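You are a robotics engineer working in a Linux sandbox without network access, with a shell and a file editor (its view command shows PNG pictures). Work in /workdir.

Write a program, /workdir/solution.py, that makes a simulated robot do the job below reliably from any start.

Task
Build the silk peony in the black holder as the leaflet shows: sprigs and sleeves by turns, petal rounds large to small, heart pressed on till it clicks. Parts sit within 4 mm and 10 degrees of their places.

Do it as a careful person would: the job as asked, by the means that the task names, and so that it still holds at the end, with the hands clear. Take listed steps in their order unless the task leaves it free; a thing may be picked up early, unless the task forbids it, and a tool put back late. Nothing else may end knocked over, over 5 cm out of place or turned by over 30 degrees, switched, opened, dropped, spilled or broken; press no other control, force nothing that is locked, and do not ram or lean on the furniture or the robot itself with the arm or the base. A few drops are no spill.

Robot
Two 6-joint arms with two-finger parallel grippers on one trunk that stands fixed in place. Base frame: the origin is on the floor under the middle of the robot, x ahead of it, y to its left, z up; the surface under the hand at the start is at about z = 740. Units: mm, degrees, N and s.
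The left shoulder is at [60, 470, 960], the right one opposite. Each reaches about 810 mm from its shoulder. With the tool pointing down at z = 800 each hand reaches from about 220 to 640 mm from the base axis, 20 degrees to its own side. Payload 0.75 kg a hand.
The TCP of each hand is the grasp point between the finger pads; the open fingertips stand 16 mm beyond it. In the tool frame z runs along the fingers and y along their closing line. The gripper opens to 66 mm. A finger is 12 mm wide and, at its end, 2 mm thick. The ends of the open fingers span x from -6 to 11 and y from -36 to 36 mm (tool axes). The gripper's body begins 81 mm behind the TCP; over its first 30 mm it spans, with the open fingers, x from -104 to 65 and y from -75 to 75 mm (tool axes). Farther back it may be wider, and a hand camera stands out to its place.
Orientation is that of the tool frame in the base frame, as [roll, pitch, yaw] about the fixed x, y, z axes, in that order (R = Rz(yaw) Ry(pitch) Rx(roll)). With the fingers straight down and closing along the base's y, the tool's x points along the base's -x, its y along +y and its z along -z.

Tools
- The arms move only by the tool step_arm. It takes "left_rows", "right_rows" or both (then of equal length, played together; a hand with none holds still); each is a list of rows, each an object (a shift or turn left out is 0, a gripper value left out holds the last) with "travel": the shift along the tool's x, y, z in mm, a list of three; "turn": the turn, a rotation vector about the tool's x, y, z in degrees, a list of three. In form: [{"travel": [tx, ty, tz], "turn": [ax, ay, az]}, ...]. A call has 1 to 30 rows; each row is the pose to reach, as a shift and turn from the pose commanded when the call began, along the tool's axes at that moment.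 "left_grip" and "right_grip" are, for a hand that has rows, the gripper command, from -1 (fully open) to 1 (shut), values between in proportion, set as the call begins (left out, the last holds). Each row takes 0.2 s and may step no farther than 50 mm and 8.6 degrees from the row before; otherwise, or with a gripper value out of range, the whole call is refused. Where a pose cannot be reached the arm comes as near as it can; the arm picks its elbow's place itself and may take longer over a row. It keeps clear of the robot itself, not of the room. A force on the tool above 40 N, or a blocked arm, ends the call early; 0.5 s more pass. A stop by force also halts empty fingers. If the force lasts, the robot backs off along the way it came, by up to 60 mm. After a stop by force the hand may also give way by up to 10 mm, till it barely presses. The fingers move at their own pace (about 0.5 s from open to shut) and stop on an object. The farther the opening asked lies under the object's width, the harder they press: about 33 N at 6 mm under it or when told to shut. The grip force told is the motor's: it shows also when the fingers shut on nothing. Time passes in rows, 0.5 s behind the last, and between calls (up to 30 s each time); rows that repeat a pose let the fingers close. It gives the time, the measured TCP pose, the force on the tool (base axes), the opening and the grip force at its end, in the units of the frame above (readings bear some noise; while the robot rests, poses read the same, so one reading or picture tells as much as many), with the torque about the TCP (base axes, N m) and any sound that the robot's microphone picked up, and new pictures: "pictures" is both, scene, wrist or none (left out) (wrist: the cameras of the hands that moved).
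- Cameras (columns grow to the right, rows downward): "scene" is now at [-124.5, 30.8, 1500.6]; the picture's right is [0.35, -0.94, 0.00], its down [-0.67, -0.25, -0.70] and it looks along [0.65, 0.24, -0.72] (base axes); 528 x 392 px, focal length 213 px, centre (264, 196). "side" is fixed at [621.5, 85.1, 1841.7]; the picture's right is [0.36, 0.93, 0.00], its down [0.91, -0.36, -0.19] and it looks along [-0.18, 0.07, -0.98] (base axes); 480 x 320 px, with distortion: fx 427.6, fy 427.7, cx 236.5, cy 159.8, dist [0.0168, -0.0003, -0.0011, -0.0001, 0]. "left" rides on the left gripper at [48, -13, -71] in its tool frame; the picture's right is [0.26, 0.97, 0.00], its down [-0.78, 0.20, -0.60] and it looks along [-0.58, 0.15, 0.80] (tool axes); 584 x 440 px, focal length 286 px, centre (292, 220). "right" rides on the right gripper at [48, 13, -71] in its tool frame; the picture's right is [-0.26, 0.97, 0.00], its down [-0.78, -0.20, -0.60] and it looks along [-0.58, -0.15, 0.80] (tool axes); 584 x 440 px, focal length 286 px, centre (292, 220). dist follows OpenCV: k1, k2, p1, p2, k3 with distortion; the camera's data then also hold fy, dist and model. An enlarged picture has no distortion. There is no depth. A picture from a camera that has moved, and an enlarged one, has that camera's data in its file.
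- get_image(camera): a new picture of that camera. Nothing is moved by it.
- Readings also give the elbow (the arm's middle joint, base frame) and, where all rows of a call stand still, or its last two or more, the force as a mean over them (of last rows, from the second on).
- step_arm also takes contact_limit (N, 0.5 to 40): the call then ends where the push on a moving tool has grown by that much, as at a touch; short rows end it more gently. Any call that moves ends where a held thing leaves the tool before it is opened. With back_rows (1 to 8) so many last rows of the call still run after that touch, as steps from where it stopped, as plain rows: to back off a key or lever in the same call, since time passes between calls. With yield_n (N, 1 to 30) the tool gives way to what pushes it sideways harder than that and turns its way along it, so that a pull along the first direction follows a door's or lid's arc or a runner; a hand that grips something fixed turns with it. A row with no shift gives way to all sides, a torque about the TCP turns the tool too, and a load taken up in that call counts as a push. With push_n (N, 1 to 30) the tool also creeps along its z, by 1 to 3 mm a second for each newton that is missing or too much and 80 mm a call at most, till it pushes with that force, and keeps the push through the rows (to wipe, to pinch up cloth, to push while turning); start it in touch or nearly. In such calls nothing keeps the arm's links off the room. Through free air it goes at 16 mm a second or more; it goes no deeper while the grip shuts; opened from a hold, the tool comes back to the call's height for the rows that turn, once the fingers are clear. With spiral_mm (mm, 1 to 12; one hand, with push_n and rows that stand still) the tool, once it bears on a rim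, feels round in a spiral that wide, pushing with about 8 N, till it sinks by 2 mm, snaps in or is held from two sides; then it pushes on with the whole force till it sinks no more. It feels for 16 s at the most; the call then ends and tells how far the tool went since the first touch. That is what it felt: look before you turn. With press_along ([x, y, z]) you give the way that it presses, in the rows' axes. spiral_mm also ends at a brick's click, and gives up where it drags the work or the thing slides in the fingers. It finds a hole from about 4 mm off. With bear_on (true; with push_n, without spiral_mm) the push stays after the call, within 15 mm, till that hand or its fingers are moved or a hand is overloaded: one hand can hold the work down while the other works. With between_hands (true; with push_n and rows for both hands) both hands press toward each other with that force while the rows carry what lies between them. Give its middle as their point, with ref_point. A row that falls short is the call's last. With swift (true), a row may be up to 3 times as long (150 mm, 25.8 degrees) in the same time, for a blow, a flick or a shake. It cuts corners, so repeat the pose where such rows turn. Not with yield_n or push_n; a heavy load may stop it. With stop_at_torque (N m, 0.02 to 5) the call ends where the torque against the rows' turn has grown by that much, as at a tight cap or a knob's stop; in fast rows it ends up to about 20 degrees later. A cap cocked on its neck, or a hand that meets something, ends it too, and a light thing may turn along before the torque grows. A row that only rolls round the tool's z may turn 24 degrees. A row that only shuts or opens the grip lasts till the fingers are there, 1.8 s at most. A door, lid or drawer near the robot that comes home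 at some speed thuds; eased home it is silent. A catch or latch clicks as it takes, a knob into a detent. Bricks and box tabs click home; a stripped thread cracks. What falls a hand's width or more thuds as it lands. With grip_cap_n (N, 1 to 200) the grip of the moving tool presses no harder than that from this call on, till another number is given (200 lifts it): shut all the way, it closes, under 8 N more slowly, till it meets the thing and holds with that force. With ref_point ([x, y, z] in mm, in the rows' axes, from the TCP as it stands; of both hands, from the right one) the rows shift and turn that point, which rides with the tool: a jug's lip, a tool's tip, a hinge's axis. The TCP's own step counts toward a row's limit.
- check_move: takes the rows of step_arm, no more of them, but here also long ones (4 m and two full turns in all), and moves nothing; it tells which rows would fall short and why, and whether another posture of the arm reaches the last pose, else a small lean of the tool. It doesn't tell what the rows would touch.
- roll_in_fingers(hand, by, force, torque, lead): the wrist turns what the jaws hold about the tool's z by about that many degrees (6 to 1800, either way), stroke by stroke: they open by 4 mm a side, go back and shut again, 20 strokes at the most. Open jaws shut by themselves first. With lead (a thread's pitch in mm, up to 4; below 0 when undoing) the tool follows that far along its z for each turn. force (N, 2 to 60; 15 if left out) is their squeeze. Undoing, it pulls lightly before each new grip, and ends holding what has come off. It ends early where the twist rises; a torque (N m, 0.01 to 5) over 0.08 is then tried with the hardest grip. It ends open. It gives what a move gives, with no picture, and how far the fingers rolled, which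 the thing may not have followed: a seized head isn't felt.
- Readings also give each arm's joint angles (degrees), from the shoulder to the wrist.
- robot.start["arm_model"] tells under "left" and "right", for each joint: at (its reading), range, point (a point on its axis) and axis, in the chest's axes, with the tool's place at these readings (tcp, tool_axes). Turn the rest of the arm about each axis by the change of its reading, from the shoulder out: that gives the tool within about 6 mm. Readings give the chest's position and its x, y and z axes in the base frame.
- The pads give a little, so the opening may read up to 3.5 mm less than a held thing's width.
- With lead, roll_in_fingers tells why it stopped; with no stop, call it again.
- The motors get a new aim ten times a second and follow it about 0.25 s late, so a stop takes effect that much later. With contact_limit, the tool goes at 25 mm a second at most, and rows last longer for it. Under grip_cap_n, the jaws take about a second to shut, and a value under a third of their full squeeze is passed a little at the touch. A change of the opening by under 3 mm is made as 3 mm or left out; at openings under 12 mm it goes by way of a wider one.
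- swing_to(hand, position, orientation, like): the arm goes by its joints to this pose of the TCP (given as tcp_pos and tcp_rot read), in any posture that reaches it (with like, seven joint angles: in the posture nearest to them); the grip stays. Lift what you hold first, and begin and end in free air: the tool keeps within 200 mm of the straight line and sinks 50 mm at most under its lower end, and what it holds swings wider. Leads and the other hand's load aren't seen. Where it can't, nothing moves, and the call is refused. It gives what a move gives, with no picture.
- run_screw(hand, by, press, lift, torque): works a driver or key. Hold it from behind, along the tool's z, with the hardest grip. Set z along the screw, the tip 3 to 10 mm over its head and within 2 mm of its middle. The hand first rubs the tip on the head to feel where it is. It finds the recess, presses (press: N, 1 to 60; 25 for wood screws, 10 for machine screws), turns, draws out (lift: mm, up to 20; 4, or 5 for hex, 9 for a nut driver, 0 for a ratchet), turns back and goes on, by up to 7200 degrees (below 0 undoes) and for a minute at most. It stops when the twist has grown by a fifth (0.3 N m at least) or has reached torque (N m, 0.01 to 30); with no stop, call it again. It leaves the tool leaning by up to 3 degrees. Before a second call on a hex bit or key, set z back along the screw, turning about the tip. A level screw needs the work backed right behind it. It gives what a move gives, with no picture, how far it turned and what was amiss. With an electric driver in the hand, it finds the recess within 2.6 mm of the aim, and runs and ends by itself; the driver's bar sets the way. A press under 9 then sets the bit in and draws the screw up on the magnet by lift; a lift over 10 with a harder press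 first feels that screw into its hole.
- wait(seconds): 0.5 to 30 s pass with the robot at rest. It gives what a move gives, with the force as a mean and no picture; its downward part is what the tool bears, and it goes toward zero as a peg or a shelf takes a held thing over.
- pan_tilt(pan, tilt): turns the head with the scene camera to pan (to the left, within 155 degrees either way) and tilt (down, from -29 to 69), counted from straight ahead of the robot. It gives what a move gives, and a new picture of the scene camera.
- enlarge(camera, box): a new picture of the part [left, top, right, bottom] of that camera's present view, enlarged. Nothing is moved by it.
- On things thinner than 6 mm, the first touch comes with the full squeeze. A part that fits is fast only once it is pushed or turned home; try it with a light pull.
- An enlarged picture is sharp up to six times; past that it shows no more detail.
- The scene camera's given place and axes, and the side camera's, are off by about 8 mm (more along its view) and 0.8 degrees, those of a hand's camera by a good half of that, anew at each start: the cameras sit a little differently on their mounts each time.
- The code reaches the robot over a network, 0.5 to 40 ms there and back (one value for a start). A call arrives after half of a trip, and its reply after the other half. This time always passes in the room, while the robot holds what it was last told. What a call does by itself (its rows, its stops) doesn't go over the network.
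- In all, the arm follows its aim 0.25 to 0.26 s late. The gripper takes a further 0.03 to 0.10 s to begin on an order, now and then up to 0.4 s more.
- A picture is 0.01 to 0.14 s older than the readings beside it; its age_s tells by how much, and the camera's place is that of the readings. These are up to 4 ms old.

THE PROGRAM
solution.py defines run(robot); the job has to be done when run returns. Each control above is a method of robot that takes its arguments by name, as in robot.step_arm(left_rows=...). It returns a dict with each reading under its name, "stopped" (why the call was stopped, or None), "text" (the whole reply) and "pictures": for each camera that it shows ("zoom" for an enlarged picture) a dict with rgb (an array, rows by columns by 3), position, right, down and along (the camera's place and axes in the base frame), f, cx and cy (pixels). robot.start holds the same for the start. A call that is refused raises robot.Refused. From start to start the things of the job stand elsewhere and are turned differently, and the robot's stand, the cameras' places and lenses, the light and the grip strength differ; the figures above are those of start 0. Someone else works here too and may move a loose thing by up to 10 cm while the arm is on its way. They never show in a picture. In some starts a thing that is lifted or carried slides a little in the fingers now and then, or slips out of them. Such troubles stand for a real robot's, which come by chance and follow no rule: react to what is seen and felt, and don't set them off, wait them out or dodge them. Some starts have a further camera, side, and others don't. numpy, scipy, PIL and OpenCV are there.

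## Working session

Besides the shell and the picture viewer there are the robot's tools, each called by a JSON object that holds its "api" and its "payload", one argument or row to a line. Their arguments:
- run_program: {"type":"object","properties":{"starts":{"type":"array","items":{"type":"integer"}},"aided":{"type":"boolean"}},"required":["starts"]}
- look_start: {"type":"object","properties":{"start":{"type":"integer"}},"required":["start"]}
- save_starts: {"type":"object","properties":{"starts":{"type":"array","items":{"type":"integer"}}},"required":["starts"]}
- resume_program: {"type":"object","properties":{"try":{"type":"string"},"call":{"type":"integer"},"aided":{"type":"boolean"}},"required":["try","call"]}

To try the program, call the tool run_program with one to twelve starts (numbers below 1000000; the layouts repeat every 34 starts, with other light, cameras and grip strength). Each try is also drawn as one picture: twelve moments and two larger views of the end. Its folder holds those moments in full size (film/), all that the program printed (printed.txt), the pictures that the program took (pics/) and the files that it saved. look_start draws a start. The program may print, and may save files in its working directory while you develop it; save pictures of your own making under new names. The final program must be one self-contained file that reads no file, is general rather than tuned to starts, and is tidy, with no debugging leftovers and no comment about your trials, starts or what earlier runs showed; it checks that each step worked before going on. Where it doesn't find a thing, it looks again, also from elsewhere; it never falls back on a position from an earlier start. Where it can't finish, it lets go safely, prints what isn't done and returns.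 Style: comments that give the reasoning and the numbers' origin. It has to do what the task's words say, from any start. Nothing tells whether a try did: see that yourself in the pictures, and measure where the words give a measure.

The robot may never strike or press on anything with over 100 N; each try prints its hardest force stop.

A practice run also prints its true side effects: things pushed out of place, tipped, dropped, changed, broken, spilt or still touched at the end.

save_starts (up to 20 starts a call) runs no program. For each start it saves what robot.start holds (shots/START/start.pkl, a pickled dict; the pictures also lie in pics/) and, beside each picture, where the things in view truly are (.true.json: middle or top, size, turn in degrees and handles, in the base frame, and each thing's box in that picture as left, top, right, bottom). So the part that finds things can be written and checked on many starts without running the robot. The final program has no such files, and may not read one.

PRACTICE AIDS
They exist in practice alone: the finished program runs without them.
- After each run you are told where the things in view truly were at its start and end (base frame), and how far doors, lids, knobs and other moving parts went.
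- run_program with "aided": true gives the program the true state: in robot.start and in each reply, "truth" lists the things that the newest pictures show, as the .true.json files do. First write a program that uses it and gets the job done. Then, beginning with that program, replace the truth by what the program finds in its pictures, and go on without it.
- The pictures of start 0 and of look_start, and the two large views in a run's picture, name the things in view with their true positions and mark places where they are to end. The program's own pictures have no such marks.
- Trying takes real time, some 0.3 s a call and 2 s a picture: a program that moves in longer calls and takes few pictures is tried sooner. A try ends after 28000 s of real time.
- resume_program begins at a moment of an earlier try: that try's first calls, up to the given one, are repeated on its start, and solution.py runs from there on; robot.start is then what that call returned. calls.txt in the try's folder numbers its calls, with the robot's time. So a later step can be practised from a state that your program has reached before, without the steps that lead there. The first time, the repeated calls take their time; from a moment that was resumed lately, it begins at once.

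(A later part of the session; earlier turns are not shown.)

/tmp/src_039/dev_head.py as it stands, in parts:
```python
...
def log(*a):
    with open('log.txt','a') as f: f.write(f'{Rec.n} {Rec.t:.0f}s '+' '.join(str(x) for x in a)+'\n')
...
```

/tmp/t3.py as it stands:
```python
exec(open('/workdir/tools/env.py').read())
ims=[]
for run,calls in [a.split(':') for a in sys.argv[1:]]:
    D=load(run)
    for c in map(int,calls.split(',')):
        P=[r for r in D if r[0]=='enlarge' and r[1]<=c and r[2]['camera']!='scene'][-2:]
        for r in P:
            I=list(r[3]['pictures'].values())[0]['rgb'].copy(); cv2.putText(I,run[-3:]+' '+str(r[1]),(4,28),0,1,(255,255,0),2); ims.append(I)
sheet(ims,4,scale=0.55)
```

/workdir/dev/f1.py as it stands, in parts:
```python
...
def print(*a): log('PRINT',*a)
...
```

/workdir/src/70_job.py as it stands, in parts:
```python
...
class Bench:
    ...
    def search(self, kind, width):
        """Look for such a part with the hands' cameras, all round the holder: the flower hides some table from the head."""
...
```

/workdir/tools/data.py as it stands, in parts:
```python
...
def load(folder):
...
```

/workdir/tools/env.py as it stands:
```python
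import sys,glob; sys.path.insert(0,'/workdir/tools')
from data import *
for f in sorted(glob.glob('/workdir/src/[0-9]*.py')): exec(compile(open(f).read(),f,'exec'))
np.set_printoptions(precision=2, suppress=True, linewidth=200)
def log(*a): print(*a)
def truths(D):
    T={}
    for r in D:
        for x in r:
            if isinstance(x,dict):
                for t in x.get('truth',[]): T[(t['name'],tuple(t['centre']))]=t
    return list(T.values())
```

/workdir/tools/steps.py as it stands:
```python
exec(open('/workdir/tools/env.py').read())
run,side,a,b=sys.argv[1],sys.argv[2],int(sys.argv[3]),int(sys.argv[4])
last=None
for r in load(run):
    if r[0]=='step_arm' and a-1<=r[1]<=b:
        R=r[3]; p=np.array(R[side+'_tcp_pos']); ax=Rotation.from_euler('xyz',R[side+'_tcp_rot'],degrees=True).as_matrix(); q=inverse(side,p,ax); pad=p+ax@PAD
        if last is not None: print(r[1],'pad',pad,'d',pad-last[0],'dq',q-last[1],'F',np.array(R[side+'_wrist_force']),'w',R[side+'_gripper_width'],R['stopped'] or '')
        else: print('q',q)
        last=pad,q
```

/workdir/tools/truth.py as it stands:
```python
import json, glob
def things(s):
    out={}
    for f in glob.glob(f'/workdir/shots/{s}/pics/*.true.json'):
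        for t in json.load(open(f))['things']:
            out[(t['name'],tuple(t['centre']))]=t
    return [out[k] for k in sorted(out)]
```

```bash
cd /workdir; cat > tools/f.sh <<'E'
# f.sh run from to [exclude] [width]
cd /workdir; awk -v a=$2 -v b=$3 '/^[0-9]+ [0-9]+s/{on=($1>=a && $1<=b)} on' runs/$1/log.txt | grep -v -E "${4:-watch|enter|above|led|confirm|survey}" | cut -c1-${5:-200}
E
sh tools/f.sh 055_start136 425 463; python3 tools/steps.py 055_start136 left 455 472; python3 tools/steps.py 055_start136 right 440 460 | tail -5; sh tools/f.sh 055_start151 400 470 'watch|enter|above|led|confirm' 700;  sh tools/f.sh 055_start151 0 120 'travel|watch|enter|above|led|confirm|down|inspect|calib' 700
```

```text
426 612s travel right [ 29.62  42.4   65.28  14.44  61.79 -47.37] 1
430 618s inspect sprig [ 593.89 -132.46  748.19] [ 0.33  0.44 -1.47] 0.2805783811268863
437 625s down [-0.68 -0.82  0.07] [ 0.29  0.15 -0.23] [3.9 3.2 2.9 4.1 2.9 4.3 3.8]
438 626s gripped sprig 13.2 72.0 18 [-0.31  0.   -0.95] [ 5.84  0.   18.21]
439 628s travel right [49.5  49.8  62.62 -2.95 51.95 10.06] 1
447 638s down [-0.02  1.06  0.04] [ 1.41 -0.96 -0.07] [-4.2  0.   3.6  3.   3.   3.5  6.6]
448 639s opened 22 22.1
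449 641s travel right [-13.89 -29.75 115.08   1.55  87.22  -3.13] 1
451 647s travel left [ 40.4   63.74  24.96  10.98  82.54 -58.95] 2
452 650s SHORT 30 out of reach, approached as far as the arm can: row 12 (row 12: the arm is stretched; short by 32.0 mm and 6.0 degrees)
455 652s SHORT 30 out of reach, approached as far as the arm can: row 1 (row 1: the arm is stretched; short by 10.0 mm and 1.0 degrees)
456 653s SHORT 30 out of reach, approached as far as the arm can: row 3 (row 3: the arm is stretched; short by 5.0 mm and 1.0 degrees)
457 654s SHORT 7 out of reach, approached as far as the arm can: row 2 (row 2: the arm is stretched; short by 5.0 mm and 1.0 degrees)
458 655s SHORT 30 out of reach, approached as far as the arm can: row 2 (row 2: the arm is stretched; short by 7.0 mm and 1.0 degrees)
459 656s SHORT 30 out of reach, approached as far as the arm can: row 2 (row 2: the arm is stretched; short by 4.0 mm and 1.0 degrees)
460 657s SHORT 5 out of reach, approached as far as the arm can: row 3 (row 3: the arm is stretched; short by 3.0 mm and 1.0 degrees)
461 657s TROUBLE the sprig is not where it was
462 658s TROUBLE it found no way there; nothing moved
463 659s TROUBLE it found no way there; nothing moved
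q [  9.72  21.76  11.31   4.87  93.13 -32.1 ]
456 pad [ 559.14  359.2  1327.4 ] d [  7.08  -9.98 -11.07] dq [ 0.78 -0.41  3.49  0.46 -2.02 -1.12] F [-1.8 -0.1  1.2] w 22.5 
457 pad [ 571.08  355.21 1307.61] d [ 11.94  -3.99 -19.79] dq [ 0.06  0.98  2.28  0.32 -1.   -0.62] F [10.2 -2.5  7.3] w 22.5 
458 pad [ 564.56  353.79 1318.66] d [-6.52 -1.43 11.05] dq [ 0.17 -0.18 -1.86  0.31  0.72 -0.68] F [-5.9  0.9 -4.5] w 22.5 
459 pad [ 565.35  351.33 1315.18] d [ 0.79 -2.45 -3.48] dq [ 0.13  0.11  0.41  0.29  0.02 -0.55] F [-5.7  1.  -4.2] w 22.5 
460 pad [ 573.66  346.12 1296.89] d [  8.31  -5.21 -18.28] dq [-0.02  1.    1.67  1.01 -0.28 -1.39] F [ 5.9 -0.7  2.4] w 22.5 
462 pad [ 567.41  347.95 1305.01] d [-6.25  1.83  8.11] dq [ 0.   -0.56 -0.85 -0.17  0.77 -0.11] F [-3.8  0.9 -5. ] w 32.6 
463 pad [ 566.6   348.05 1307.78] d [-0.81  0.1   2.77] dq [ 0.05  0.23 -0.94 -0.11  0.29  0.03] F [-4.3  1.1 -4.1] w 42.6 
464 pad [ 566.38  348.04 1307.77] d [-0.22 -0.02 -0.01] dq [-0.04  0.23 -0.49  0.11  0.32  0.01] F [-3.5  0.7 -3.7] w 52.6 
465 pad [ 566.28  348.04 1307.87] d [-0.1  0.   0.1] dq [ 0.    0.05 -0.13 -0.    0.08  0.01] F [-3.1  0.6 -3. ] w 62.6 
466 pad [ 566.18  348.04 1307.97] d [-0.1  0.   0.1] dq [ 0.    0.06 -0.14 -0.    0.08  0.01] F [-3.2  0.3 -2.2] w 65.7 
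467 pad [ 566.18  348.04 1307.97] d [0. 0. 0.] dq [0. 0. 0. 0. 0. 0.] F [-3.8  0.1 -2.5] w 65.7 
468 pad [ 566.18  348.04 1308.07] d [0.  0.  0.1] dq [ 0.    0.27 -0.55  0.    0.28  0.04] F [-2.5 -0.4 -2.6] w 65.7 
469 pad [ 566.08  348.04 1308.07] d [-0.1  0.   0. ] dq [ 0.   -0.21  0.41 -0.   -0.2  -0.02] F [-2.5  0.4 -2.7] w 65.7 
470 pad [ 173.63  150.6  1230.85] d [-392.46 -197.44  -77.22] dq [ 90.34 -13.22  59.1  -87.29  33.2  158.76] F [ 4.2 10.9 -5.6] w 65.7 
471 pad [ 172.97  148.81 1228.1 ] d [-0.65 -1.79 -2.75] dq [ 0.01  0.38 -0.06  0.37  0.06  2.81] F [0.7 0.6 3.3] w 65.7 
456 pad [ 281.95 -520.62 1056.68] d [-0.2  0.  -0.1] dq [-0.01 -0.04  0.05  0.   -0.01 -0.02] F [ 5.3 -0.7  1.8] w 22.1 
457 pad [ 281.85 -520.52 1056.58] d [-0.1  0.1 -0.1] dq [ 0.02 -0.02  0.04 -0.   -0.01  0.02] F [ 6.  -0.9  1.6] w 22.1 
458 pad [ 282.15 -520.52 1056.58] d [0.3 0.  0. ] dq [ 0.02  0.06 -0.04 -0.   -0.02  0.02] F [ 5.6 -0.4  0.9] w 22.1 
459 pad [ 282.05 -520.52 1056.48] d [-0.1  0.  -0.1] dq [-0.01 -0.02  0.03  0.   -0.01 -0.01] F [ 5.6 -0.1  2.3] w 22.1 
460 pad [ 281.95 -520.52 1056.48] d [-0.1  0.   0. ] dq [-0.01 -0.02  0.01  0.    0.01 -0.01] F [ 5.2 -0.4  1.3] w 22.1 
401 579s survey [('42 mm petal round', [384.0, 54.0, 748.0]), ('56 mm petal round', [382.0, -25.0, 748.0]), ('112 mm petal round', [448.0, 297.0, 748.0]), ('122 mm petal round', [614.0, 444.0, 748.0]), ('98 mm petal round', [424.0, 465.0, 748.0]), ('70 mm petal round', [572.0, -17.0, 748.0]), ('84 mm petal round', [586.0, 285.0, 748.0]), ('sprig', [465.0, -219.0, 748.0]), ('stamen', [445.0, -224.0, 747.0]), ('heart', [280.0, -136.0, 756.0]), ('calyx', [442.0, 141.0, 752.0]), ('sleeve', [346.0, -309.0, 762.0]), ('holder', [542.0, 125.0, 780.0])] 1
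401 579s travel left [35.26 23.77 61.05  0.33 62.25  2.  ] 1
405 588s travel right [ 28.42  51.9   48.06  84.15  60.58 -95.45] 1
408 594s travel right [ 71.4   46.79  57.94 -82.23  60.77  99.38] 1
411 601s sight sleeve mouth [0.14 0.14 1.33] 0.46 end [ 3.   -2.74  0.38] 0.04
439 628s opened 19 19.1
440 630s travel left [-12.91 -30.29 114.86   0.17  87.32  -0.56] 2
441 634s travel right [-13.69 -29.97 114.61   3.04  86.06  -4.  ] 1
443 640s relocate stamen right [ 444.7  -224.06  747.  ] [ 550. -228.  747.] 32.59047886762665
444 642s travel right [ 44.29  20.67 102.27 -14.87  45.48  52.32] 1
448 647s outline stamen [ 445.06 -224.09  749.22] [-0.34 -0.87  0.37] 0.10911946649796918
448 647s inspect stamen [ 445.06 -224.09  749.22] [ 0.36 -0.03  2.22] 0.10911946649796918
448 647s TROUBLE the sprig cannot be reached
453 654s travel right [-13.69 -29.97 114.61   3.04  86.06  -4.  ] 1
463 658s survey [('42 mm petal round', [384.0, 54.0, 748.0]), ('56 mm petal round', [382.0, -25.0, 748.0]), ('122 mm petal round', [616.0, 445.0, 748.0]), ('112 mm petal round', [448.0, 297.0, 748.0]), ('98 mm petal round', [424.0, 465.0, 748.0]), ('70 mm petal round', [572.0, -17.0, 748.0]), ('84 mm petal round', [586.0, 285.0, 748.0]), ('sprig', [465.0, -219.0, 748.0]), ('stamen', [445.0, -224.0, 747.0]), ('heart', [280.0, -136.0, 756.0]), ('calyx', [442.0, 141.0, 752.0]), ('sleeve', [346.0, -309.0, 762.0]), ('holder', [542.0, 125.0, 780.0])] 1
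463 658s relocate stamen right [ 444.7  -224.06  747.  ] [ 550. -228.  747.] 32.59047886762665
464 662s travel right [ 43.95  15.03 113.08 -18.14  32.53  41.58] 1
468 668s outline stamen [ 445.19 -224.37  749.28] [-0.34 -0.87  0.35] 0.10268135939691331
468 668s inspect stamen [ 445.19 -224.37  749.28] [ 0.49 -0.31  2.28] 0.10268135939691331
468 668s TROUBLE the sprig cannot be reached
11 8s survey [('42 mm petal round', [383.0, 54.0, 748.0]), ('122 mm petal round', [611.0, 440.0, 748.0]), ('56 mm petal round', [391.0, -28.0, 748.0]), ('112 mm petal round', [447.0, 295.0, 748.0]), ('98 mm petal round', [422.0, 462.0, 748.0]), ('70 mm petal round', [569.0, -18.0, 748.0]), ('84 mm petal round', [582.0, 282.0, 748.0]), ('holder', [540.0, 123.0, 780.0]), ('sprig', [391.0, -173.0, 748.0]), ('sprig', [577.0, -175.0, 748.0]), ('sprig', [463.0, -219.0, 748.0]), ('stem', [297.0, 258.0, 757.0]), ('stamen', [442.0, -223.0, 747.0]), ('heart', [279.0, -136.0, 756.0]), ('calyx', [476.0, -103.0, 752.0]), ('sleeve', [345.0, -308.0, 762.0]), ('sleeve', [306.0, -77.0, 762.0]), ('sleeve', [3
69 106s survey [('42 mm petal round', [384.0, 54.0, 748.0]), ('112 mm petal round', [448.0, 297.0, 748.0]), ('56 mm petal round', [392.0, -28.0, 748.0]), ('122 mm petal round', [614.0, 444.0, 748.0]), ('98 mm petal round', [423.0, 465.0, 748.0]), ('84 mm petal round', [586.0, 285.0, 748.0]), ('70 mm petal round', [572.0, -17.0, 748.0]), ('holder', [542.0, 125.0, 780.0]), ('sprig', [392.0, -173.0, 748.0]), ('sprig', [580.0, -175.0, 748.0]), ('sprig', [465.0, -219.0, 748.0]), ('stem', [297.0, 260.0, 757.0]), ('stamen', [445.0, -223.0, 747.0]), ('heart', [279.0, -136.0, 756.0]), ('calyx', [478.0, -103.0, 752.0]), ('sleeve', [346.0, -308.0, 762.0]), ('sleeve', [306.0, -77.0, 762.0]), ('sleeve', 
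69 106s survey [('42 mm petal round', [384.0, 54.0, 748.0]), ('112 mm petal round', [448.0, 297.0, 748.0]), ('122 mm petal round', [613.0, 443.0, 748.0]), ('56 mm petal round', [392.0, -28.0, 748.0]), ('98 mm petal round', [424.0, 465.0, 748.0]), ('84 mm petal round', [586.0, 285.0, 748.0]), ('70 mm petal round', [572.0, -17.0, 748.0]), ('holder', [542.0, 125.0, 780.0]), ('sprig', [393.0, -174.0, 748.0]), ('sprig', [581.0, -176.0, 748.0]), ('sprig', [465.0, -219.0, 748.0]), ('stem', [297.0, 260.0, 757.0]), ('stamen', [445.0, -224.0, 747.0]), ('heart', [280.0, -136.0, 756.0]), ('calyx', [478.0, -103.0, 752.0]), ('sleeve', [346.0, -309.0, 762.0]), ('sleeve', [307.0, -78.0, 762.0]), ('sleeve', 
 -7.02 -2.38 -0.46  0.12 -0.44  0.13]
69 106s blocked sprig
69 106s relocate stamen right [ 444.7  -224.06  747.  ] [ 541. -318.  747.] 17.59047886762665
74 132s outline stamen [ 445.23 -224.21  749.18] [-0.33 -0.87  0.37] 0.11148884328079008
74 132s blocked sprig
74 132s relocate calyx left [ 475.37 -102.76  751.77] [442. 141. 752.] -54.05007039969399
91 158s gripped calyx 11.9 -54.05007039969399 40 [-0.66  0.   -0.75] [11.93 -0.   20.8 ]
101 172s opened 18 17.7
102 173s blocked sprig
107 185s outline stem [296.32 257.77 756.65] [ 0.11 -0.99  0.01] 0.33906927708211043
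115 193s gripped stem 9.6 -83.40298707716268 -30 [-0.86 -0.   -0.5 ] [49.2  -0.   36.16]
```

View /workdir/runs/055_start136/film.png

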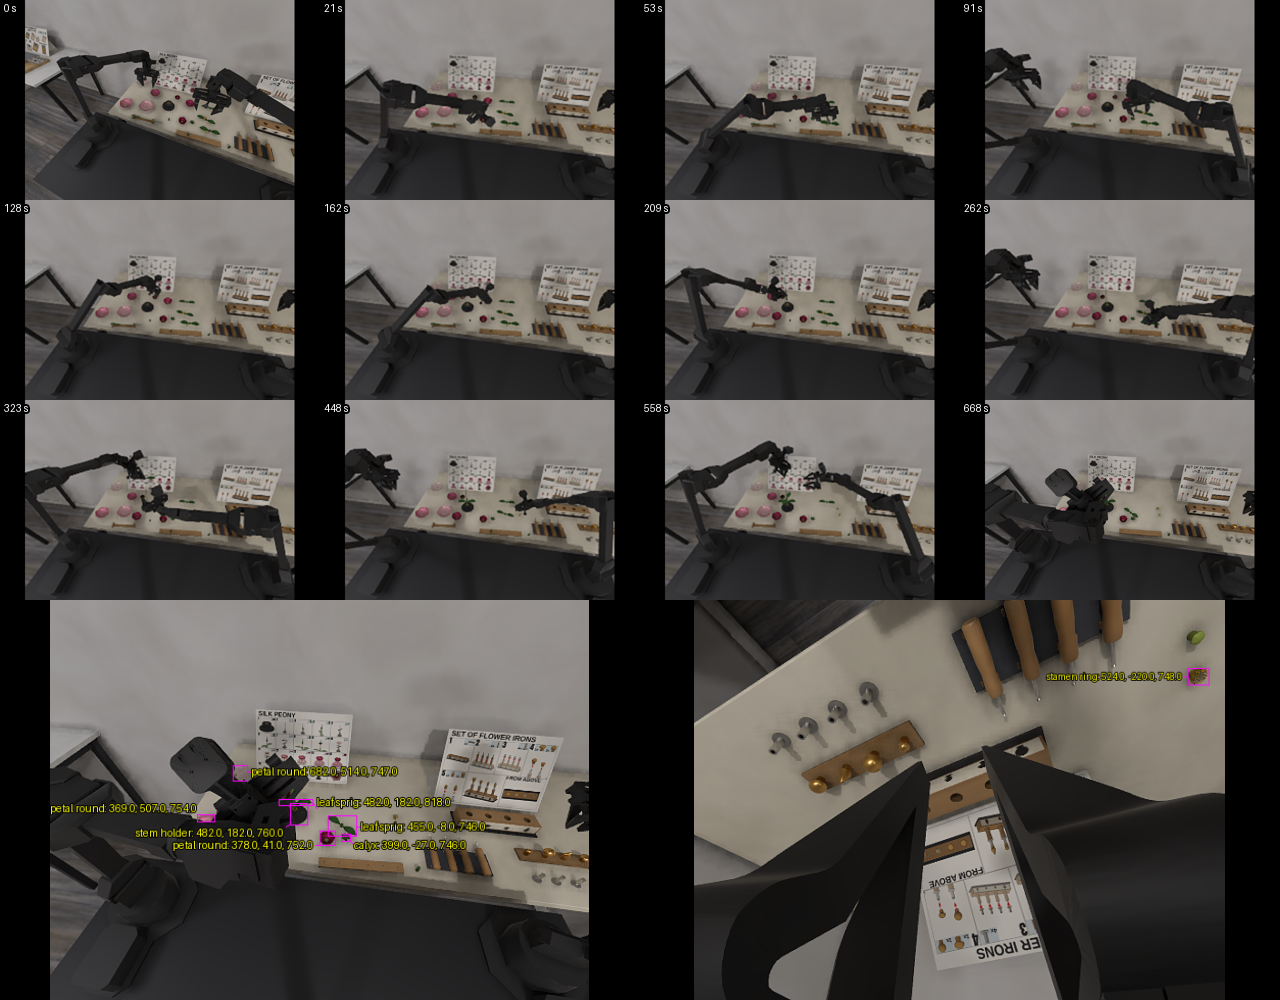

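```bash
cd /workdir; cat > /tmp/t4.py <<'E'
import pickle,sys
run,a,b=sys.argv[1],int(sys.argv[2]),int(sys.argv[3])
f=open(f'/workdir/runs/{run}/data.pkl','rb')
while True:
    try: r=pickle.load(f)
    except EOFError: break
    if r[0] in('step_arm','swing_to') and a<=r[1]<=b:
        print(r[1],r[0],r[2],[l for l in r[3]['text'].split('\n') if not l.startswith(('right','chest','head','left_ft','left_grip','left_elbow'))])
E
python3 /tmp/t4.py 055_start136 450 455; sed -n 450,456p runs/055_start136/calls.txt; grep -h SHORT runs/05[015]*/log.txt | sed -E 's/^[0-9]+ [0-9]+s //; s/out of reach, approached as far as the arm can//' | grep -v "short by [0-9]\.0 mm" | cut -c1-150
```

```text
450 step_arm {} ['time: 646.0', 'left_tcp_pos: [288.4, 525.0, 1129.8]', 'left_tcp_rot: [176.4, 9.8, -171.1]', 'left_wrist_force: [1.9, 0.1, -0.1]', 'left_joint angles: [-10.8, -28.4, 0.0, 104.1, -3.3, 94.4, -2.1]']
451 step_arm {'left_grip': 0.33333333333333337} ['time: 647.2', 'left_tcp_pos: [288.4, 525.0, 1129.8]', 'left_tcp_rot: [176.4, 9.8, -171.1]', 'left_wrist_force: [1.0, 0.3, 0.6]', 'left_mean force: [1.45, -0.43, 0.82]', 'left_joint angles: [-10.8, -28.4, 0.0, 104.1, -3.3, 94.4, -2.1]', "left joints allow a turn about the tool's z of: [170.0, -170.0]"]
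452 step_arm {} ['time: 650.2', 'left_tcp_pos: [535.2, 379.0, 1360.2]', 'left_tcp_rot: [145.4, 46.4, 121.7]', 'left_wrist_force: [-6.7, 1.6, -7.5]', 'left_joint angles: [8.8, 18.1, 0.0, 16.6, 4.9, 90.2, -31.8]', 'left hand out of reach, approached as far as the arm can: row 12 (row 12: the arm is stretched; short by 32.0 mm and 6.0 degrees)', "left joints allow a turn about the tool's z of: [140.0, -200.0]"]
453 step_arm {} ['time: 651.1', 'left_tcp_pos: [542.6, 370.3, 1348.1]', 'left_tcp_rot: [146.8, 45.0, 121.5]', 'left_wrist_force: [-3.1, 1.2, -3.3]', 'left_joint angles: [9.7, 21.1, 0.0, 13.1, 4.8, 92.2, -32.1]', "left joints allow a turn about the tool's z of: [140.0, -200.0]"]
455 step_arm {} ['time: 651.8', 'left_tcp_pos: [541.5, 370.3, 1350.1]', 'left_tcp_rot: [146.5, 45.1, 121.2]', 'left_wrist_force: [-2.9, 1.8, -2.1]', 'left_joint angles: [9.7, 21.3, 0.0, 12.4, 4.8, 92.5, -32.1]', 'left hand out of reach, approached as far as the arm can: row 1 (row 1: the arm is stretched; short by 10.0 mm and 1.0 degrees)', "left joints allow a turn about the tool's z of: [140.0, -200.0]"]
450 646.0 s step_arm
451 647.2 s step_arm
452 650.2 s step_arm
453 651.1 s step_arm
454 651.1 s enlarge
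455 651.8 s step_arm
456 652.9 s step_arm
SHORT 30 : row 12 (row 12: the arm is stretched; short by 32.0 mm and 6.0 degrees)
SHORT 30 : row 1 (row 1: the arm is stretched; short by 10.0 mm and 1.0 degrees)
SHORT 30 : row 16 (row 16: joint 5 at its end (1 is at the shoulder); short by 33.0 mm and 7.0 degrees)
SHORT 6 : row 1 (row 1: joint 5 at its end (1 is at the shoulder); short by 17.0 mm and 5.0 degrees)
```

```bash
cd /workdir; grep -n "travel left" runs/055_start136/log.txt | tail -8 | cut -c1-120; python3 tools/steps.py 055_start136 left 380 426 | cut -c1-150 | tail -32; python3 /tmp/t4.py 055_start136 415 426 | cut -c1-420
```

```text
141:328 474s travel left [ 50.43  15.74  78.7  -45.18  70.11  74.63] 1
158:361 518s travel left [ -9.88 -30.05 114.93  -3.92  85.14  -0.5 ] 1
161:365 530s travel left [60.44 27.68 89.49 -2.21 45.48 -5.99] 1
166:378 547s travel left [36.17 19.53 63.24 -4.72 80.12  1.71] 1
179:421 598s travel left [ -9.88 -30.05 114.93  -3.92  85.14  -0.5 ] 1
183:424 607s travel left [ -9.88 -30.05 114.93  -3.92  85.14  -0.5 ] 1
192:451 647s travel left [ 40.4   63.74  24.96  10.98  82.54 -58.95] 2
209:469 664s travel left [ -9.88 -30.05 114.93  -3.92  85.14  -0.5 ] 1
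394 pad [483.04 179.87 999.14] d [ 0.12 -0.02 -2.2 ] dq [-0.01 -0.02  0.47 -0.02 -0.55  0.04] F [ 9.2 -8.   3.5] w 9.7 
395 pad [482.94 179.77 998.34] d [-0.1 -0.1 -0.8] dq [ 0.02  0.01  0.14 -0.01 -0.15  0.03] F [ 9.8 -7.3  3.5] w 9.7 
396 pad [483.96 180.85 997.74] d [ 1.02  1.08 -0.6 ] dq [-0.19 -0.03  0.17  0.05 -0.26 -0.18] F [ 9.5 -8.1  3.4] w 9.7 
397 pad [483.96 180.95 997.24] d [ 0.   0.1 -0.5] dq [-0.01 -0.    0.1   0.   -0.1  -0.  ] F [10.1 -6.3  3.3] w 9.7 
398 pad [483.02 180.68 995.63] d [-0.94 -0.27 -1.6 ] dq [ 0.1   0.05  0.2  -0.03 -0.04  0.11] F [ 9.9 -7.7  3.5] w 9.7 
399 pad [482.82 180.68 995.63] d [-0.2  0.   0. ] dq [ 0.01 -0.03  0.05 -0.01 -0.02  0.02] F [ 9.3 -7.3  3.6] w 9.7 
400 pad [482.42 180.08 995.33] d [-0.4 -0.6 -0.3] dq [ 0.09  0.01  0.04 -0.03 -0.04  0.1 ] F [ 4.2 -2.9  0.5] w 9.7 
401 pad [482.44 180.07 995.34] d [ 0.02 -0.02  0.  ] dq [ 0.   -0.07  0.12 -0.01 -0.15  0.01] F [ 4.5 -3.1  0.7] w 9.7 
402 pad [482.44 180.07 995.54] d [0.  0.  0.2] dq [ 0.   -0.   -0.03  0.    0.04 -0.  ] F [-0.1  0.1 -2.7] w 9.7 
403 pad [482.54 179.97 995.64] d [ 0.1 -0.1  0.1] dq [ 0.    0.03 -0.06  0.    0.03  0.  ] F [ 0.  -0.1 -2.5] w 9.7 
404 pad [483.19 179.4  997.34] d [ 0.65 -0.57  1.7 ] dq [-0.04 -0.07 -0.17  0.12 -0.07 -0.08] F [-6.   3.7 -3.8] w 9.7 
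405 pad [483.19 179.4  997.54] d [0.  0.  0.2] dq [ 0.   -0.   -0.03  0.    0.04 -0.  ] F [-2.2  1.7 -2.1] w 9.7 
406 pad [483.51 179.18 997.64] d [ 0.32 -0.22  0.1 ] dq [-0.    0.01 -0.01 -0.   -0.1   0.01] F [ 5.1 -4.3  4.2] w 9.7 
407 pad [484.11 179.68 997.64] d [0.6 0.5 0. ] dq [-0.1   0.04 -0.06  0.03  0.01 -0.11] F [ 7.5 -5.5  3.4] w 9.7 
408 pad [483.37 180.01 994.84] d [-0.74  0.33 -2.8 ] dq [ 0.02  0.03  0.46 -0.02 -0.28  0.05] F [ 8.3 -7.2  3.4] w 9.7 
409 pad [482.67 180.51 991.94] d [-0.7  0.5 -2.9] dq [ 0.   -0.12  0.74 -0.02 -0.62  0.05] F [ 8.7 -7.2  3.8] w 9.7 
410 pad [483.09 180.1  990.94] d [ 0.42 -0.42 -1.  ] dq [ 0.01  0.07  0.11 -0.01 -0.28  0.04] F [ 8.8 -7.   3.1] w 9.7 
411 pad [482.91 180.18 988.54] d [-0.18  0.08 -2.4 ] dq [-0.01 -0.07  0.58  0.01 -0.62 -0.07] F [ 7.8 -5.5  4.1] w 9.7 
412 pad [482.56 180.45 978.85] d [-0.36  0.27 -9.7 ] dq [ 0.01  0.02  1.88 -0.12 -2.08  0.31] F [ 6.3 -4.8  4.3] w 9.7 
413 pad [483.17 180.17 971.76] d [ 0.61 -0.28 -7.09] dq [-0.02  0.01  1.46 -0.08 -1.97  0.16] F [ 4.4 -2.6  3.8] w 9.7 
414 pad [482.98 180.19 963.37] d [-0.19  0.02 -8.39] dq [ 0.03 -0.05  1.82 -0.15 -2.25  0.36] F [ 2.  -0.3  5.9] w 9.7 
415 pad [482.48 179.59 951.47] d [ -0.5  -0.6 -11.9] dq [ 0.09  0.48  1.59 -0.1  -2.07  0.19] F [ 1.1 -0.9  5.4] w 9.7 
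416 pad [482.38 178.79 939.47] d [ -0.1  -0.8 -12. ] dq [ 0.09  0.65  1.36 -0.15 -2.    0.32] F [ 1.2 -0.3  4.7] w 9.7 
417 pad [481.54 179.38 927.17] d [ -0.84   0.59 -12.3 ] dq [-0.05  0.54  1.59  0.01 -2.03  0.1 ] F [ 1.  -0.1  4. ] w 9.7 
418 pad [482.46 178.66 915.67] d [  0.92  -0.72 -11.5 ] dq [-0.01  0.85  1.01 -0.09 -1.96  0.09] F [ 1.6 -1.3  5.5] w 9.7 
419 pad [481.56 179.07 910.17] d [-0.9  0.4 -5.5] dq [ 0.04  0.19  0.82 -0.13 -0.99  0.29] F [ 2.3 -0.5  5. ] w 9.7 
420 pad [481.48 179.25 909.67] d [-0.08  0.18 -0.5 ] dq [ 0.12  0.07 -0.01 -0.39  0.07  0.26] F [-0.5  2.   2.7] w 19.6 
421 pad [ 480.4   178.82 1065.54] d [ -1.08  -0.42 155.87] dq [  0.26  -2.34 -26.94   0.88  30.62  -2.36] F [-5.5  3.6 -5.7] w 19.6 
422 pad [ 290.75  525.8  1114.32] d [-189.66  346.97   48.78] dq [-47.31 -46.68  41.39   1.55  12.87  -3.71] F [7.7 0.1 5.8] w 19.6 
423 pad [ 289.62  525.89 1113.52] d [-1.13  0.09 -0.8 ] dq [-0.06 -0.16  0.26 -0.01  0.    0.03] F [ 6.9 -0.1  3. ] w 19.6 
425 pad [ 289.42  525.89 1113.42] d [-0.2  0.  -0.1] dq [-0.01 -0.04  0.05  0.   -0.01 -0.01] F [5.8 0.  3.1] w 19.6 
426 pad [ 289.09  525.89 1113.33] d [-0.33 -0.   -0.1 ] dq [-0.01  0.01  0.   -0.    0.09 -0.02] F [4.3 1.  2.2] w 19.6 
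415 step_arm {} ['time: 589.0', 'left_tcp_pos: [480.6, 179.6, 967.1]', 'left_tcp_rot: [175.9, 19.2, 144.0]', 'left_wrist_force: [1.1, -0.9, 5.4]', 'left_joint angles: [36.2, 18.9, 0.0, 84.4, -4.9, 57.6, 2.8]', "left joints allow a turn about the tool's z of: [170.0, -170.0]"]
416 step_arm {} ['time: 590.2', 'left_tcp_pos: [480.5, 178.8, 955.1]', 'left_tcp_rot: [175.9, 19.2, 144.0]', 'left_wrist_force: [1.2, -0.3, 4.7]', 'left_joint angles: [36.3, 19.6, 0.0, 85.8, -5.1, 55.6, 3.2]', "left joints allow a turn about the tool's z of: [180.0, -170.0]"]
417 step_arm {} ['time: 591.5', 'left_tcp_pos: [479.7, 179.4, 942.8]', 'left_tcp_rot: [176.0, 19.1, 144.0]', 'left_wrist_force: [1.0, -0.1, 4.0]', 'left_joint angles: [36.3, 20.1, 0.0, 87.4, -5.2, 53.5, 3.3]', "left joints allow a turn about the tool's z of: [180.0, -170.0]"]
418 step_arm {} ['time: 592.9', 'left_tcp_pos: [480.6, 178.7, 931.3]', 'left_tcp_rot: [176.0, 19.2, 143.9]', 'left_wrist_force: [1.6, -1.3, 5.5]', 'left_joint angles: [36.3, 21.0, 0.0, 88.4, -5.3, 51.7, 3.5]', "left joints allow a turn about the tool's z of: [180.0, -170.0]"]
419 step_arm {} ['time: 593.8', 'left_tcp_pos: [479.7, 179.1, 925.8]', 'left_tcp_rot: [176.0, 19.2, 144.0]', 'left_wrist_force: [2.3, -0.5, 5.0]', 'left_joint angles: [36.3, 21.1, 0.0, 89.2, -5.4, 50.7, 3.7]', "left joints allow a turn about the tool's z of: [180.0, -170.0]"]
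420 step_arm {'left_grip': 0.4242424242424242} ['time: 594.7', 'left_tcp_pos: [479.6, 179.2, 925.3]', 'left_tcp_rot: [175.7, 19.1, 143.9]', 'left_wrist_force: [-0.5, 2.0, 2.7]', 'left_mean force: [0.28, 0.58, 3.3]', 'left_joint angles: [36.5, 21.2, 0.0, 89.3, -5.8, 50.6, 4.0]', "left joints allow a turn about the tool's z of: [180.0, -170.0]"]
421 step_arm {} ['time: 597.8', 'left_tcp_pos: [478.8, 178.5, 1081.2]', 'left_tcp_rot: [175.5, 17.7, 144.2]', 'left_wrist_force: [-5.5, 3.6, -5.7]', 'left_joint angles: [36.7, 18.9, 0.0, 62.2, -4.8, 81.4, 1.5]', "left joints allow a turn about the tool's z of: [170.0, -170.0]"]
422 step_arm {} ['time: 601.1', 'left_tcp_pos: [291.9, 525.0, 1130.0]', 'left_tcp_rot: [176.4, 9.9, -171.3]', 'left_wrist_force: [7.7, 0.1, 5.8]', 'left_joint angles: [-10.6, -27.9, 0.0, 103.8, -3.3, 94.1, -2.1]', "left joints allow a turn about the tool's z of: [170.0, -170.0]"]
423 step_arm {} ['time: 607.1', 'left_tcp_pos: [290.8, 525.1, 1129.2]', 'left_tcp_rot: [176.4, 9.8, -171.2]', 'left_wrist_force: [6.9, -0.1, 3.0]', 'left_joint angles: [-10.6, -28.0, 0.0, 104.0, -3.3, 94.2, -2.1]']
425 step_arm {} ['time: 609.0', 'left_tcp_pos: [290.6, 525.1, 1129.1]', 'left_tcp_rot: [176.4, 9.8, -171.2]', 'left_wrist_force: [5.8, 0.0, 3.1]', 'left_mean force: [5.61, 0.4, 2.4]', 'left_joint angles: [-10.6, -28.0, 0.0, 104.0, -3.3, 94.2, -2.1]', "left joints allow a turn about the tool's z of: [170.0, -170.0]"]
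426 step_arm {'right_grip': 0.33333333333333337} ['time: 612.3', 'left_tcp_pos: [290.3, 525.1, 1129.0]', 'left_tcp_rot: [176.4, 9.7, -171.2]', 'left_wrist_force: [4.3, 1.0, 2.2]', 'left_mean force: [5.09, 0.43, 2.13]', 'left_joint angles: [-10.7, -28.1, 0.0, 104.1, -3.3, 94.2, -2.1]']
```

```bash
cd /workdir; cat > /tmp/t5.py <<'E'
import pickle,sys,re
run=sys.argv[1]
parks={int(l.split()[0]):l.split()[3] for l in open(f'/workdir/runs/{run}/log.txt') if ' travel ' in l and re.search(r' 11[345]\.\d+ ',l) and re.search(r' -(29|30|31)\.\d+ ',l)}
f=open(f'/workdir/runs/{run}/data.pkl','rb'); out={'left':[],'right':[]}; odd=set()
while True:
    try: r=pickle.load(f)
    except EOFError: break
    if r[0]=='step_arm':
        if r[1]-1 in parks: s=parks[r[1]-1]; out[s].append((r[1],round(r[3][s+'_tcp_pos'][2])))
        for l in r[3]['text'].split('\n'):
            k=l.split(':')[0]
            if k not in odd: odd.add(k); print(r[1],l[:200]) if not re.match(r'(left|right)_|time',k) else 0
print(out)
E
python3 /tmp/t5.py 055_start136; sh tools/f.sh 055_start136 361 421 'xxx' 130 | tail -22;  python3 tools/steps.py 055_start136 left 378 394 | cut -c1-150
```

```text
2 left joints allow a turn about the tool's z of: [170.0, -170.0]
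2 chest position: [0.1, 0.0, 960.1]
2 chest axes: [[1.0, 0.0, 0.0], [0.0, 1.0, 0.0], [0.0, 0.0, 1.0]]
2 head pan, tilt: [8.1, 47.1]
3 right joints allow a turn about the tool's z of: [180.0, -170.0]
237 heard: thud
356 left hand out of reach, approached as far as the arm can: row 1 (row 1: the arm would meet the other arm; short by 3.0 mm and 0.0 degrees)
{'left': [(40, 1079), (170, 1073), (239, 1078), (284, 1078), (362, 1130), (422, 1130), (425, 1129), (470, 1237)], 'right': [(69, 1077), (171, 1073), (196, 1073), (240, 1073), (285, 1073), (314, 1072), (363, 1073), (423, 1072), (450, 1073)]}
361 518s travel left [ -9.88 -30.05 114.93  -3.92  85.14  -0.5 ] 1
362 522s travel right [-13.89 -29.75 115.08   1.55  87.22  -3.13] 1
364 528s confirm ('sprig', 0) 15.0
365 530s travel left [60.44 27.68 89.49 -2.21 45.48 -5.99] 1
369 537s outline sleeve [292.26 -20.24 767.94] [-0.01  0.32  0.95] 0.5712422487514286
369 537s inspect sleeve [292.1  -20.69 769.06] [ 0.05 -0.57 -1.17] 0.10068236527210812
376 544s down [0.14 0.18 0.44] [0.58 0.15 0.07] [4.2 3.3 4.5 3.9 2.7 3.5 3.2]
377 545s gripped sleeve 9.7 -64.66429600075344 18 [-0.3   0.   -0.95] [ 7.12  0.   25.28]
378 547s travel left [36.17 19.53 63.24 -4.72 80.12  1.71] 1
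382 553s watch [(25, 205), (95, 205)]
382 553s travel right [ 34.73  54.2   44.63  81.83  60.94 -93.02] 1
384 559s watching [-0.15  0.19  0.58] True
385 559s travel right [  69.61   36.83   77.68 -114.78   27.73  122.51] 1
387 565s watching [-0.35 -1.02  1.01] True
388 565s sight sleeve mouth [-0.19  0.14  0.17] 0.25 end [1.49 0.88 0.11] 0.17
408 582s above 13 [-0.35  0.01 -0.53]
409 582s enter [ 0.33 -0.48  2.37] [8.7, -7.2, 3.8]
410 583s enter [-0.13 -0.08  3.37] [8.8, -7.0, 3.1]
411 584s enter [-0.01 -0.17  5.76] [7.8, -5.5, 4.1]
419 594s led 85 [-0.1   0.24 84.26]
420 595s opened 19 19.6
421 598s travel left [ -9.88 -30.05 114.93  -3.92  85.14  -0.5 ] 1
q [66.68 41.93 85.65 -5.38 35.61  2.15]
378 pad [277.97  -8.96 858.8 ] d [ -7.49  13.99 105.38] dq [  0.2  -12.27  -0.97   1.17  15.1   -1.54] F [ 0.1  0.6 -6.2] w 9.7 
379 pad [ 487.44  177.82 1090.72] d [209.47 186.79 231.92] dq [-30.47  -5.5  -36.16  -0.74  41.18   0.1 ] F [-2.2  0.8 -7.5] w 9.7 
380 pad [ 484.82  181.49 1050.03] d [ -2.62   3.66 -40.69] dq [ -0.27  -4.83  15.81   0.18 -12.49   1.73] F [ 13.7 -10.7   5.7] w 9.7 
381 pad [ 485.78  181.17 1044.13] d [ 0.96 -0.32 -5.89] dq [-0.04 -0.11  1.34  0.   -1.46 -0.31] F [ 13.9 -10.4   5.8] w 9.7 
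382 pad [ 485.8   181.15 1044.13] d [ 0.02 -0.02  0.  ] dq [-0.01 -0.08  0.15  0.03 -0.17 -0.1 ] F [13.1 -9.4  5.4] w 9.7 
383 pad [ 485.49  181.63 1044.53] d [-0.32  0.48  0.4 ] dq [-0.06 -0.11  0.09  0.09  0.02  0.02] F [ 9.9 -8.1  4.3] w 9.7 
384 pad [ 485.49  181.73 1044.63] d [0.  0.1 0.1] dq [-0.01 -0.01 -0.    0.    0.01 -0.01] F [ 9.6 -6.8  2.8] w 9.7 
386 pad [ 485.51  182.11 1045.23] d [0.02 0.38 0.6 ] dq [-0.04 -0.12  0.09  0.01 -0.07 -0.04] F [ 7.2 -5.6  0.9] w 9.7 
387 pad [ 485.53  182.2  1045.34] d [0.02 0.08 0.1 ] dq [-0.01 -0.09  0.14 -0.   -0.15  0.  ] F [ 6.6 -5.4  0.9] w 9.7 
389 pad [ 484.32  180.16 1028.44] d [ -1.21  -2.04 -16.9 ] dq [ 0.32 -0.04  3.27 -0.21 -3.02  0.13] F [12.6 -9.2  4.5] w 9.7 
390 pad [ 482.99  179.91 1016.74] d [ -1.33  -0.25 -11.7 ] dq [ 0.14 -0.09  2.33 -0.14 -2.04  0.15] F [ 3.4 -2.3 -2.2] w 9.7 
391 pad [ 482.37  179.32 1008.83] d [-0.62 -0.59 -7.9 ] dq [-0.09 -0.11  1.68  0.42 -1.71 -0.47] F [11.2 -9.   3.6] w 9.7 
392 pad [ 482.89  179.6  1004.43] d [ 0.52  0.28 -4.4 ] dq [-0.07  0.02  0.83 -0.01 -0.95  0.01] F [10.6 -7.8  3.8] w 9.7 
393 pad [ 482.92  179.88 1001.33] d [ 0.02  0.28 -3.1 ] dq [-0.03 -0.07  0.72 -0.01 -0.75  0.03] F [10.6 -8.5  4.6] w 9.7 
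394 pad [483.04 179.87 999.14] d [ 0.12 -0.02 -2.2 ] dq [-0.01 -0.02  0.47 -0.02 -0.55  0.04] F [ 9.2 -8.   3.5] w 9.7 
```

```bash
cd /workdir; python3 /tmp/t3.py 055_start151:448 055_start153:1012,1042,1075,1105,1127; sh tools/f.sh 055_start153 1005 1160 'travel|watch|enter|above|led|confirm|survey|inspect' 170; sh tools/f.sh 055_start149 0 950 'travel|watch|enter|above|led|confirm|down|inspect|calib|outline|gripped|sight|opened|survey' 170;  sh tools/f.sh 055_start149 940 950 'xx' 600; cat tools/mkcal.py tools/dry.sh; ls tools
```

```text
1014 1458s outline stamen [ 310.34 -150.88  762.93] [-0.19 -0.02  0.98] 0.7186478935718676
1019 1462s down [-0.78  0.8   2.06] [-0.7  -0.1  -0.41] [-6.5 -4.1 -4.1 -2.5 -0.1]
1020 1464s gripped stamen 0.0 -67.72162122315589 34 [-0.57 -0.   -0.82] [12.67 -0.   22.2 ]
1020 1464s TROUBLE the stamen was not gripped
1042 1491s outline stamen [ 309.44 -149.39  763.42] [-0.   -0.02  1.  ] 0.7126300409564321
1049 1497s down [-0.47 -1.55  0.46] [-0.96 -0.21  0.22] [-4.7 -4.6 -3.4  0.2 -0.7 -0.8  0. ]
1050 1499s gripped stamen 0.0 -67.81277616519495 37 [-0.62 -0.   -0.79] [11.24 -0.   23.73]
1050 1499s TROUBLE the stamen was not gripped
1072 1525s outline stamen [ 309.69 -149.96  763.69] [-0.06 -0.05  1.  ] 0.7050585596191622
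1082 1534s down [-0.66 -0.27 -0.85] [-1.29 -0.33  0.81] [3.8 4.6 5.4 4.8 5.  2.4 2.7 3.3 1.9 2.1]
1083 1536s gripped stamen 17.0 -67.81277616519495 34 [-0.58 -0.   -0.82] [11.45  0.   24.56]
1083 1536s TROUBLE the stamen was not gripped
1105 1562s outline stamen [ 307.7  -149.5   763.13] [-0.03 -0.03  1.  ] 0.6576252204662185
1105 1562s TROUBLE the stamen is not where it was
1127 1588s outline stamen [ 307.   -148.84  762.59] [-0.05 -0.01  1.  ] 0.6723506740719368
1127 1588s TROUBLE the stamen is not where it was
1149 1615s outline stamen [ 307.46 -149.09  763.35] [-0.04 -0.03  1.  ] 0.63519893423771
1157 1622s down [-0.51  0.49  0.32] [-0.62 -0.25  0.03] [4.6 3.7 4.7 4.4 4.3 4.9 5.1 3.2]
1158 1623s gripped stamen 20.0 -67.98227299197606 34 [-0.58  0.   -0.82] [13.53 -0.   22.7 ]
  8.16 -3.83 -1.87  0.03 -0.62  0.02]
69 98s blocked 70 mm petal round
69 98s relocate 56 mm petal round left [390.06 -83.16 747.5 ] [469.  132.  747.5] -44.17619890131108
149 226s relocate sprig right [ 464.84 -261.02  749.21] [361.    6.  748.5] 92.0
222 324s HEARD ['heard: thud']
284 412s relocate sprig right [ 397.97 -296.71  749.25] [370.   -3.  748.5] 77.0
422 600s relocate sprig right [ 618.86 -208.16  750.57] [370.   -3.  748.5] 57.0
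506 714s relocate sleeve right [ 294.11 -355.42  762.67] [361.   6. 762.] 56.07727958569413
849 1180s relocate 70 mm petal round right [561.22 -65.41 747.5 ] [379.  -21.  747.5] -231.08967738335406
936 1301s TROUBLE the 56 mm petal round cannot be reached
949 1306s TROUBLE the 56 mm petal round cannot be reached
941 1306s confirm ('round', 70) 13.5
949 1306s survey [('42 mm petal round', [472.0, -84.0, 748.0]), ('56 mm petal round', [470.0, 131.0, 748.0]), ('stamen', [424.0, 50.0, 747.0]), ('heart', [411.0, -181.0, 756.0]), ('holder', [524.0, 53.0, 780.0])] 1
949 1306s TROUBLE the 56 mm petal round cannot be reached
# caches the pictures of the calibration; replays calibrate with the present code
exec(open('/workdir/tools/env.py').read())
import pickle,re
from truth import things
NM={'stem holder':'holder','flower stem':'stem','leaf sprig':'sprig','stem sleeve':'sleeve','calyx':'calyx','petal round':'round','stamen ring':'stamen','flower heart':'heart'}
def head(run,n=70):
    out=[]
    with open(f'/workdir/runs/{run}/data.pkl','rb') as f:
        while True:
            try: rec=pickle.load(f)
            except EOFError: break
            if rec[0] not in('start','view') and isinstance(rec[1],int) and rec[1]>n: break
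            for r in rec:
                if isinstance(r,dict) and 'pictures' in r:
                    for v in r['pictures'].values(): v['rgb']=cv2.imdecode(np.frombuffer(v['rgb'],np.uint8),1)
            out.append(rec)
    return out
def dump(*a): pass
def log(*a): pass
class Fake:
    Refused=KeyError
    def __init__(s,D):
        s.start=D[0][1]; s.D=D; s.k={}
    def nxt(s,name,cam=None):
        L=[r for r in s.D if r[0]==name and (cam is None or r[2]['camera']==cam)]; k=s.k.get((name,cam),0); s.k[name,cam]=k+1
        return dict(L[k][3],text='')
    def pan_tilt(s,**k): return s.nxt('pan_tilt')
    def enlarge(s,**k): return s.nxt('enlarge','scene')
    def get_image(s,camera):
        r=s.nxt('get_image',camera); i=[i for i,x in enumerate(s.D) if x[0]=='get_image' and x[3]['pictures'] is r['pictures']][0]
        s.B.link.reply=[x for x in s.D[:i] if x[0]=='step_arm'][-1][3]
        return r
class Cal(Florist):
    def travel(s,*a): pass
    def park(s,*a): pass
def calibrated(run):
    F=Fake(head(run)); B=F.B=Cal(F); B.calibrate(); return B
def report(run,B):
    s=int(run.split('start')[1]); kinds=[(p.kind,p.width) for p in B.parts]; want=STEPS+[('holder',0)]
    odd=[(k,kinds.count(k)) for k in set(kinds+want) if kinds.count(k)!=want.count(k)]; E=[]
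    for t in things(s%34):
        k=NM.get(t['name']); c=[p for p in B.parts if p.kind==k and (k!='round' or p.width==t['size'][0])]
        if c and k!='stem': E.append((round(min(norm(p.top[:2]-t['centre'][:2]) for p in c),1),k))
    print(run,odd,'median',np.median([e[0] for e in E]).round(1),sorted(E)[-2:],'feet',B.left.errors[6:9],B.right.errors[6:9],flush=True)
if __name__=='__main__':
    _adjust=adjust
    def adjust(arms,scene,parts,sightings):
        global last
        last=[(a.side,a.errors.copy(),a.corners,a.mount) for a in arms],scene,[(p.kind,p.top.copy(),p.width) for p in parts],sightings
        calls.append(last); return _adjust(arms,scene,parts,sightings)
    for run in sys.argv[1:]:
        calls=[]; B=calibrated(run); report(run,B)
        pickle.dump((B.parts,B.room,B.robot.start),open(f'/workdir/states/{int(run.split("start")[1])%34}.pkl','wb'))
        pickle.dump((calls,B.robot.start),open(f'/workdir/cal/{run}.pkl','wb'))
cd /workdir; export OMP_NUM_THREADS=1 OPENBLAS_NUM_THREADS=1
echo "$@" | tr ' ' '\n' | timeout 570 xargs -P2 -n1 timeout 200 python3 -W ignore tools/dry.py 2>&1 | cut -c1-200
b.sh
b2.sh
data.py
dry.py
dry.sh
ed.py
env.py
f.sh
l.sh
mkcal.py
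mkstate.py
mont.py
pics.py
plot.py
presses.py
replay.py
resume.py
s.sh
slips.py
steps.py
tcal.py
tend.py
tout.py
tplan.py
tport.py
troom.py
truth.py
tside.py
tsurvey.py
twatch.py
```

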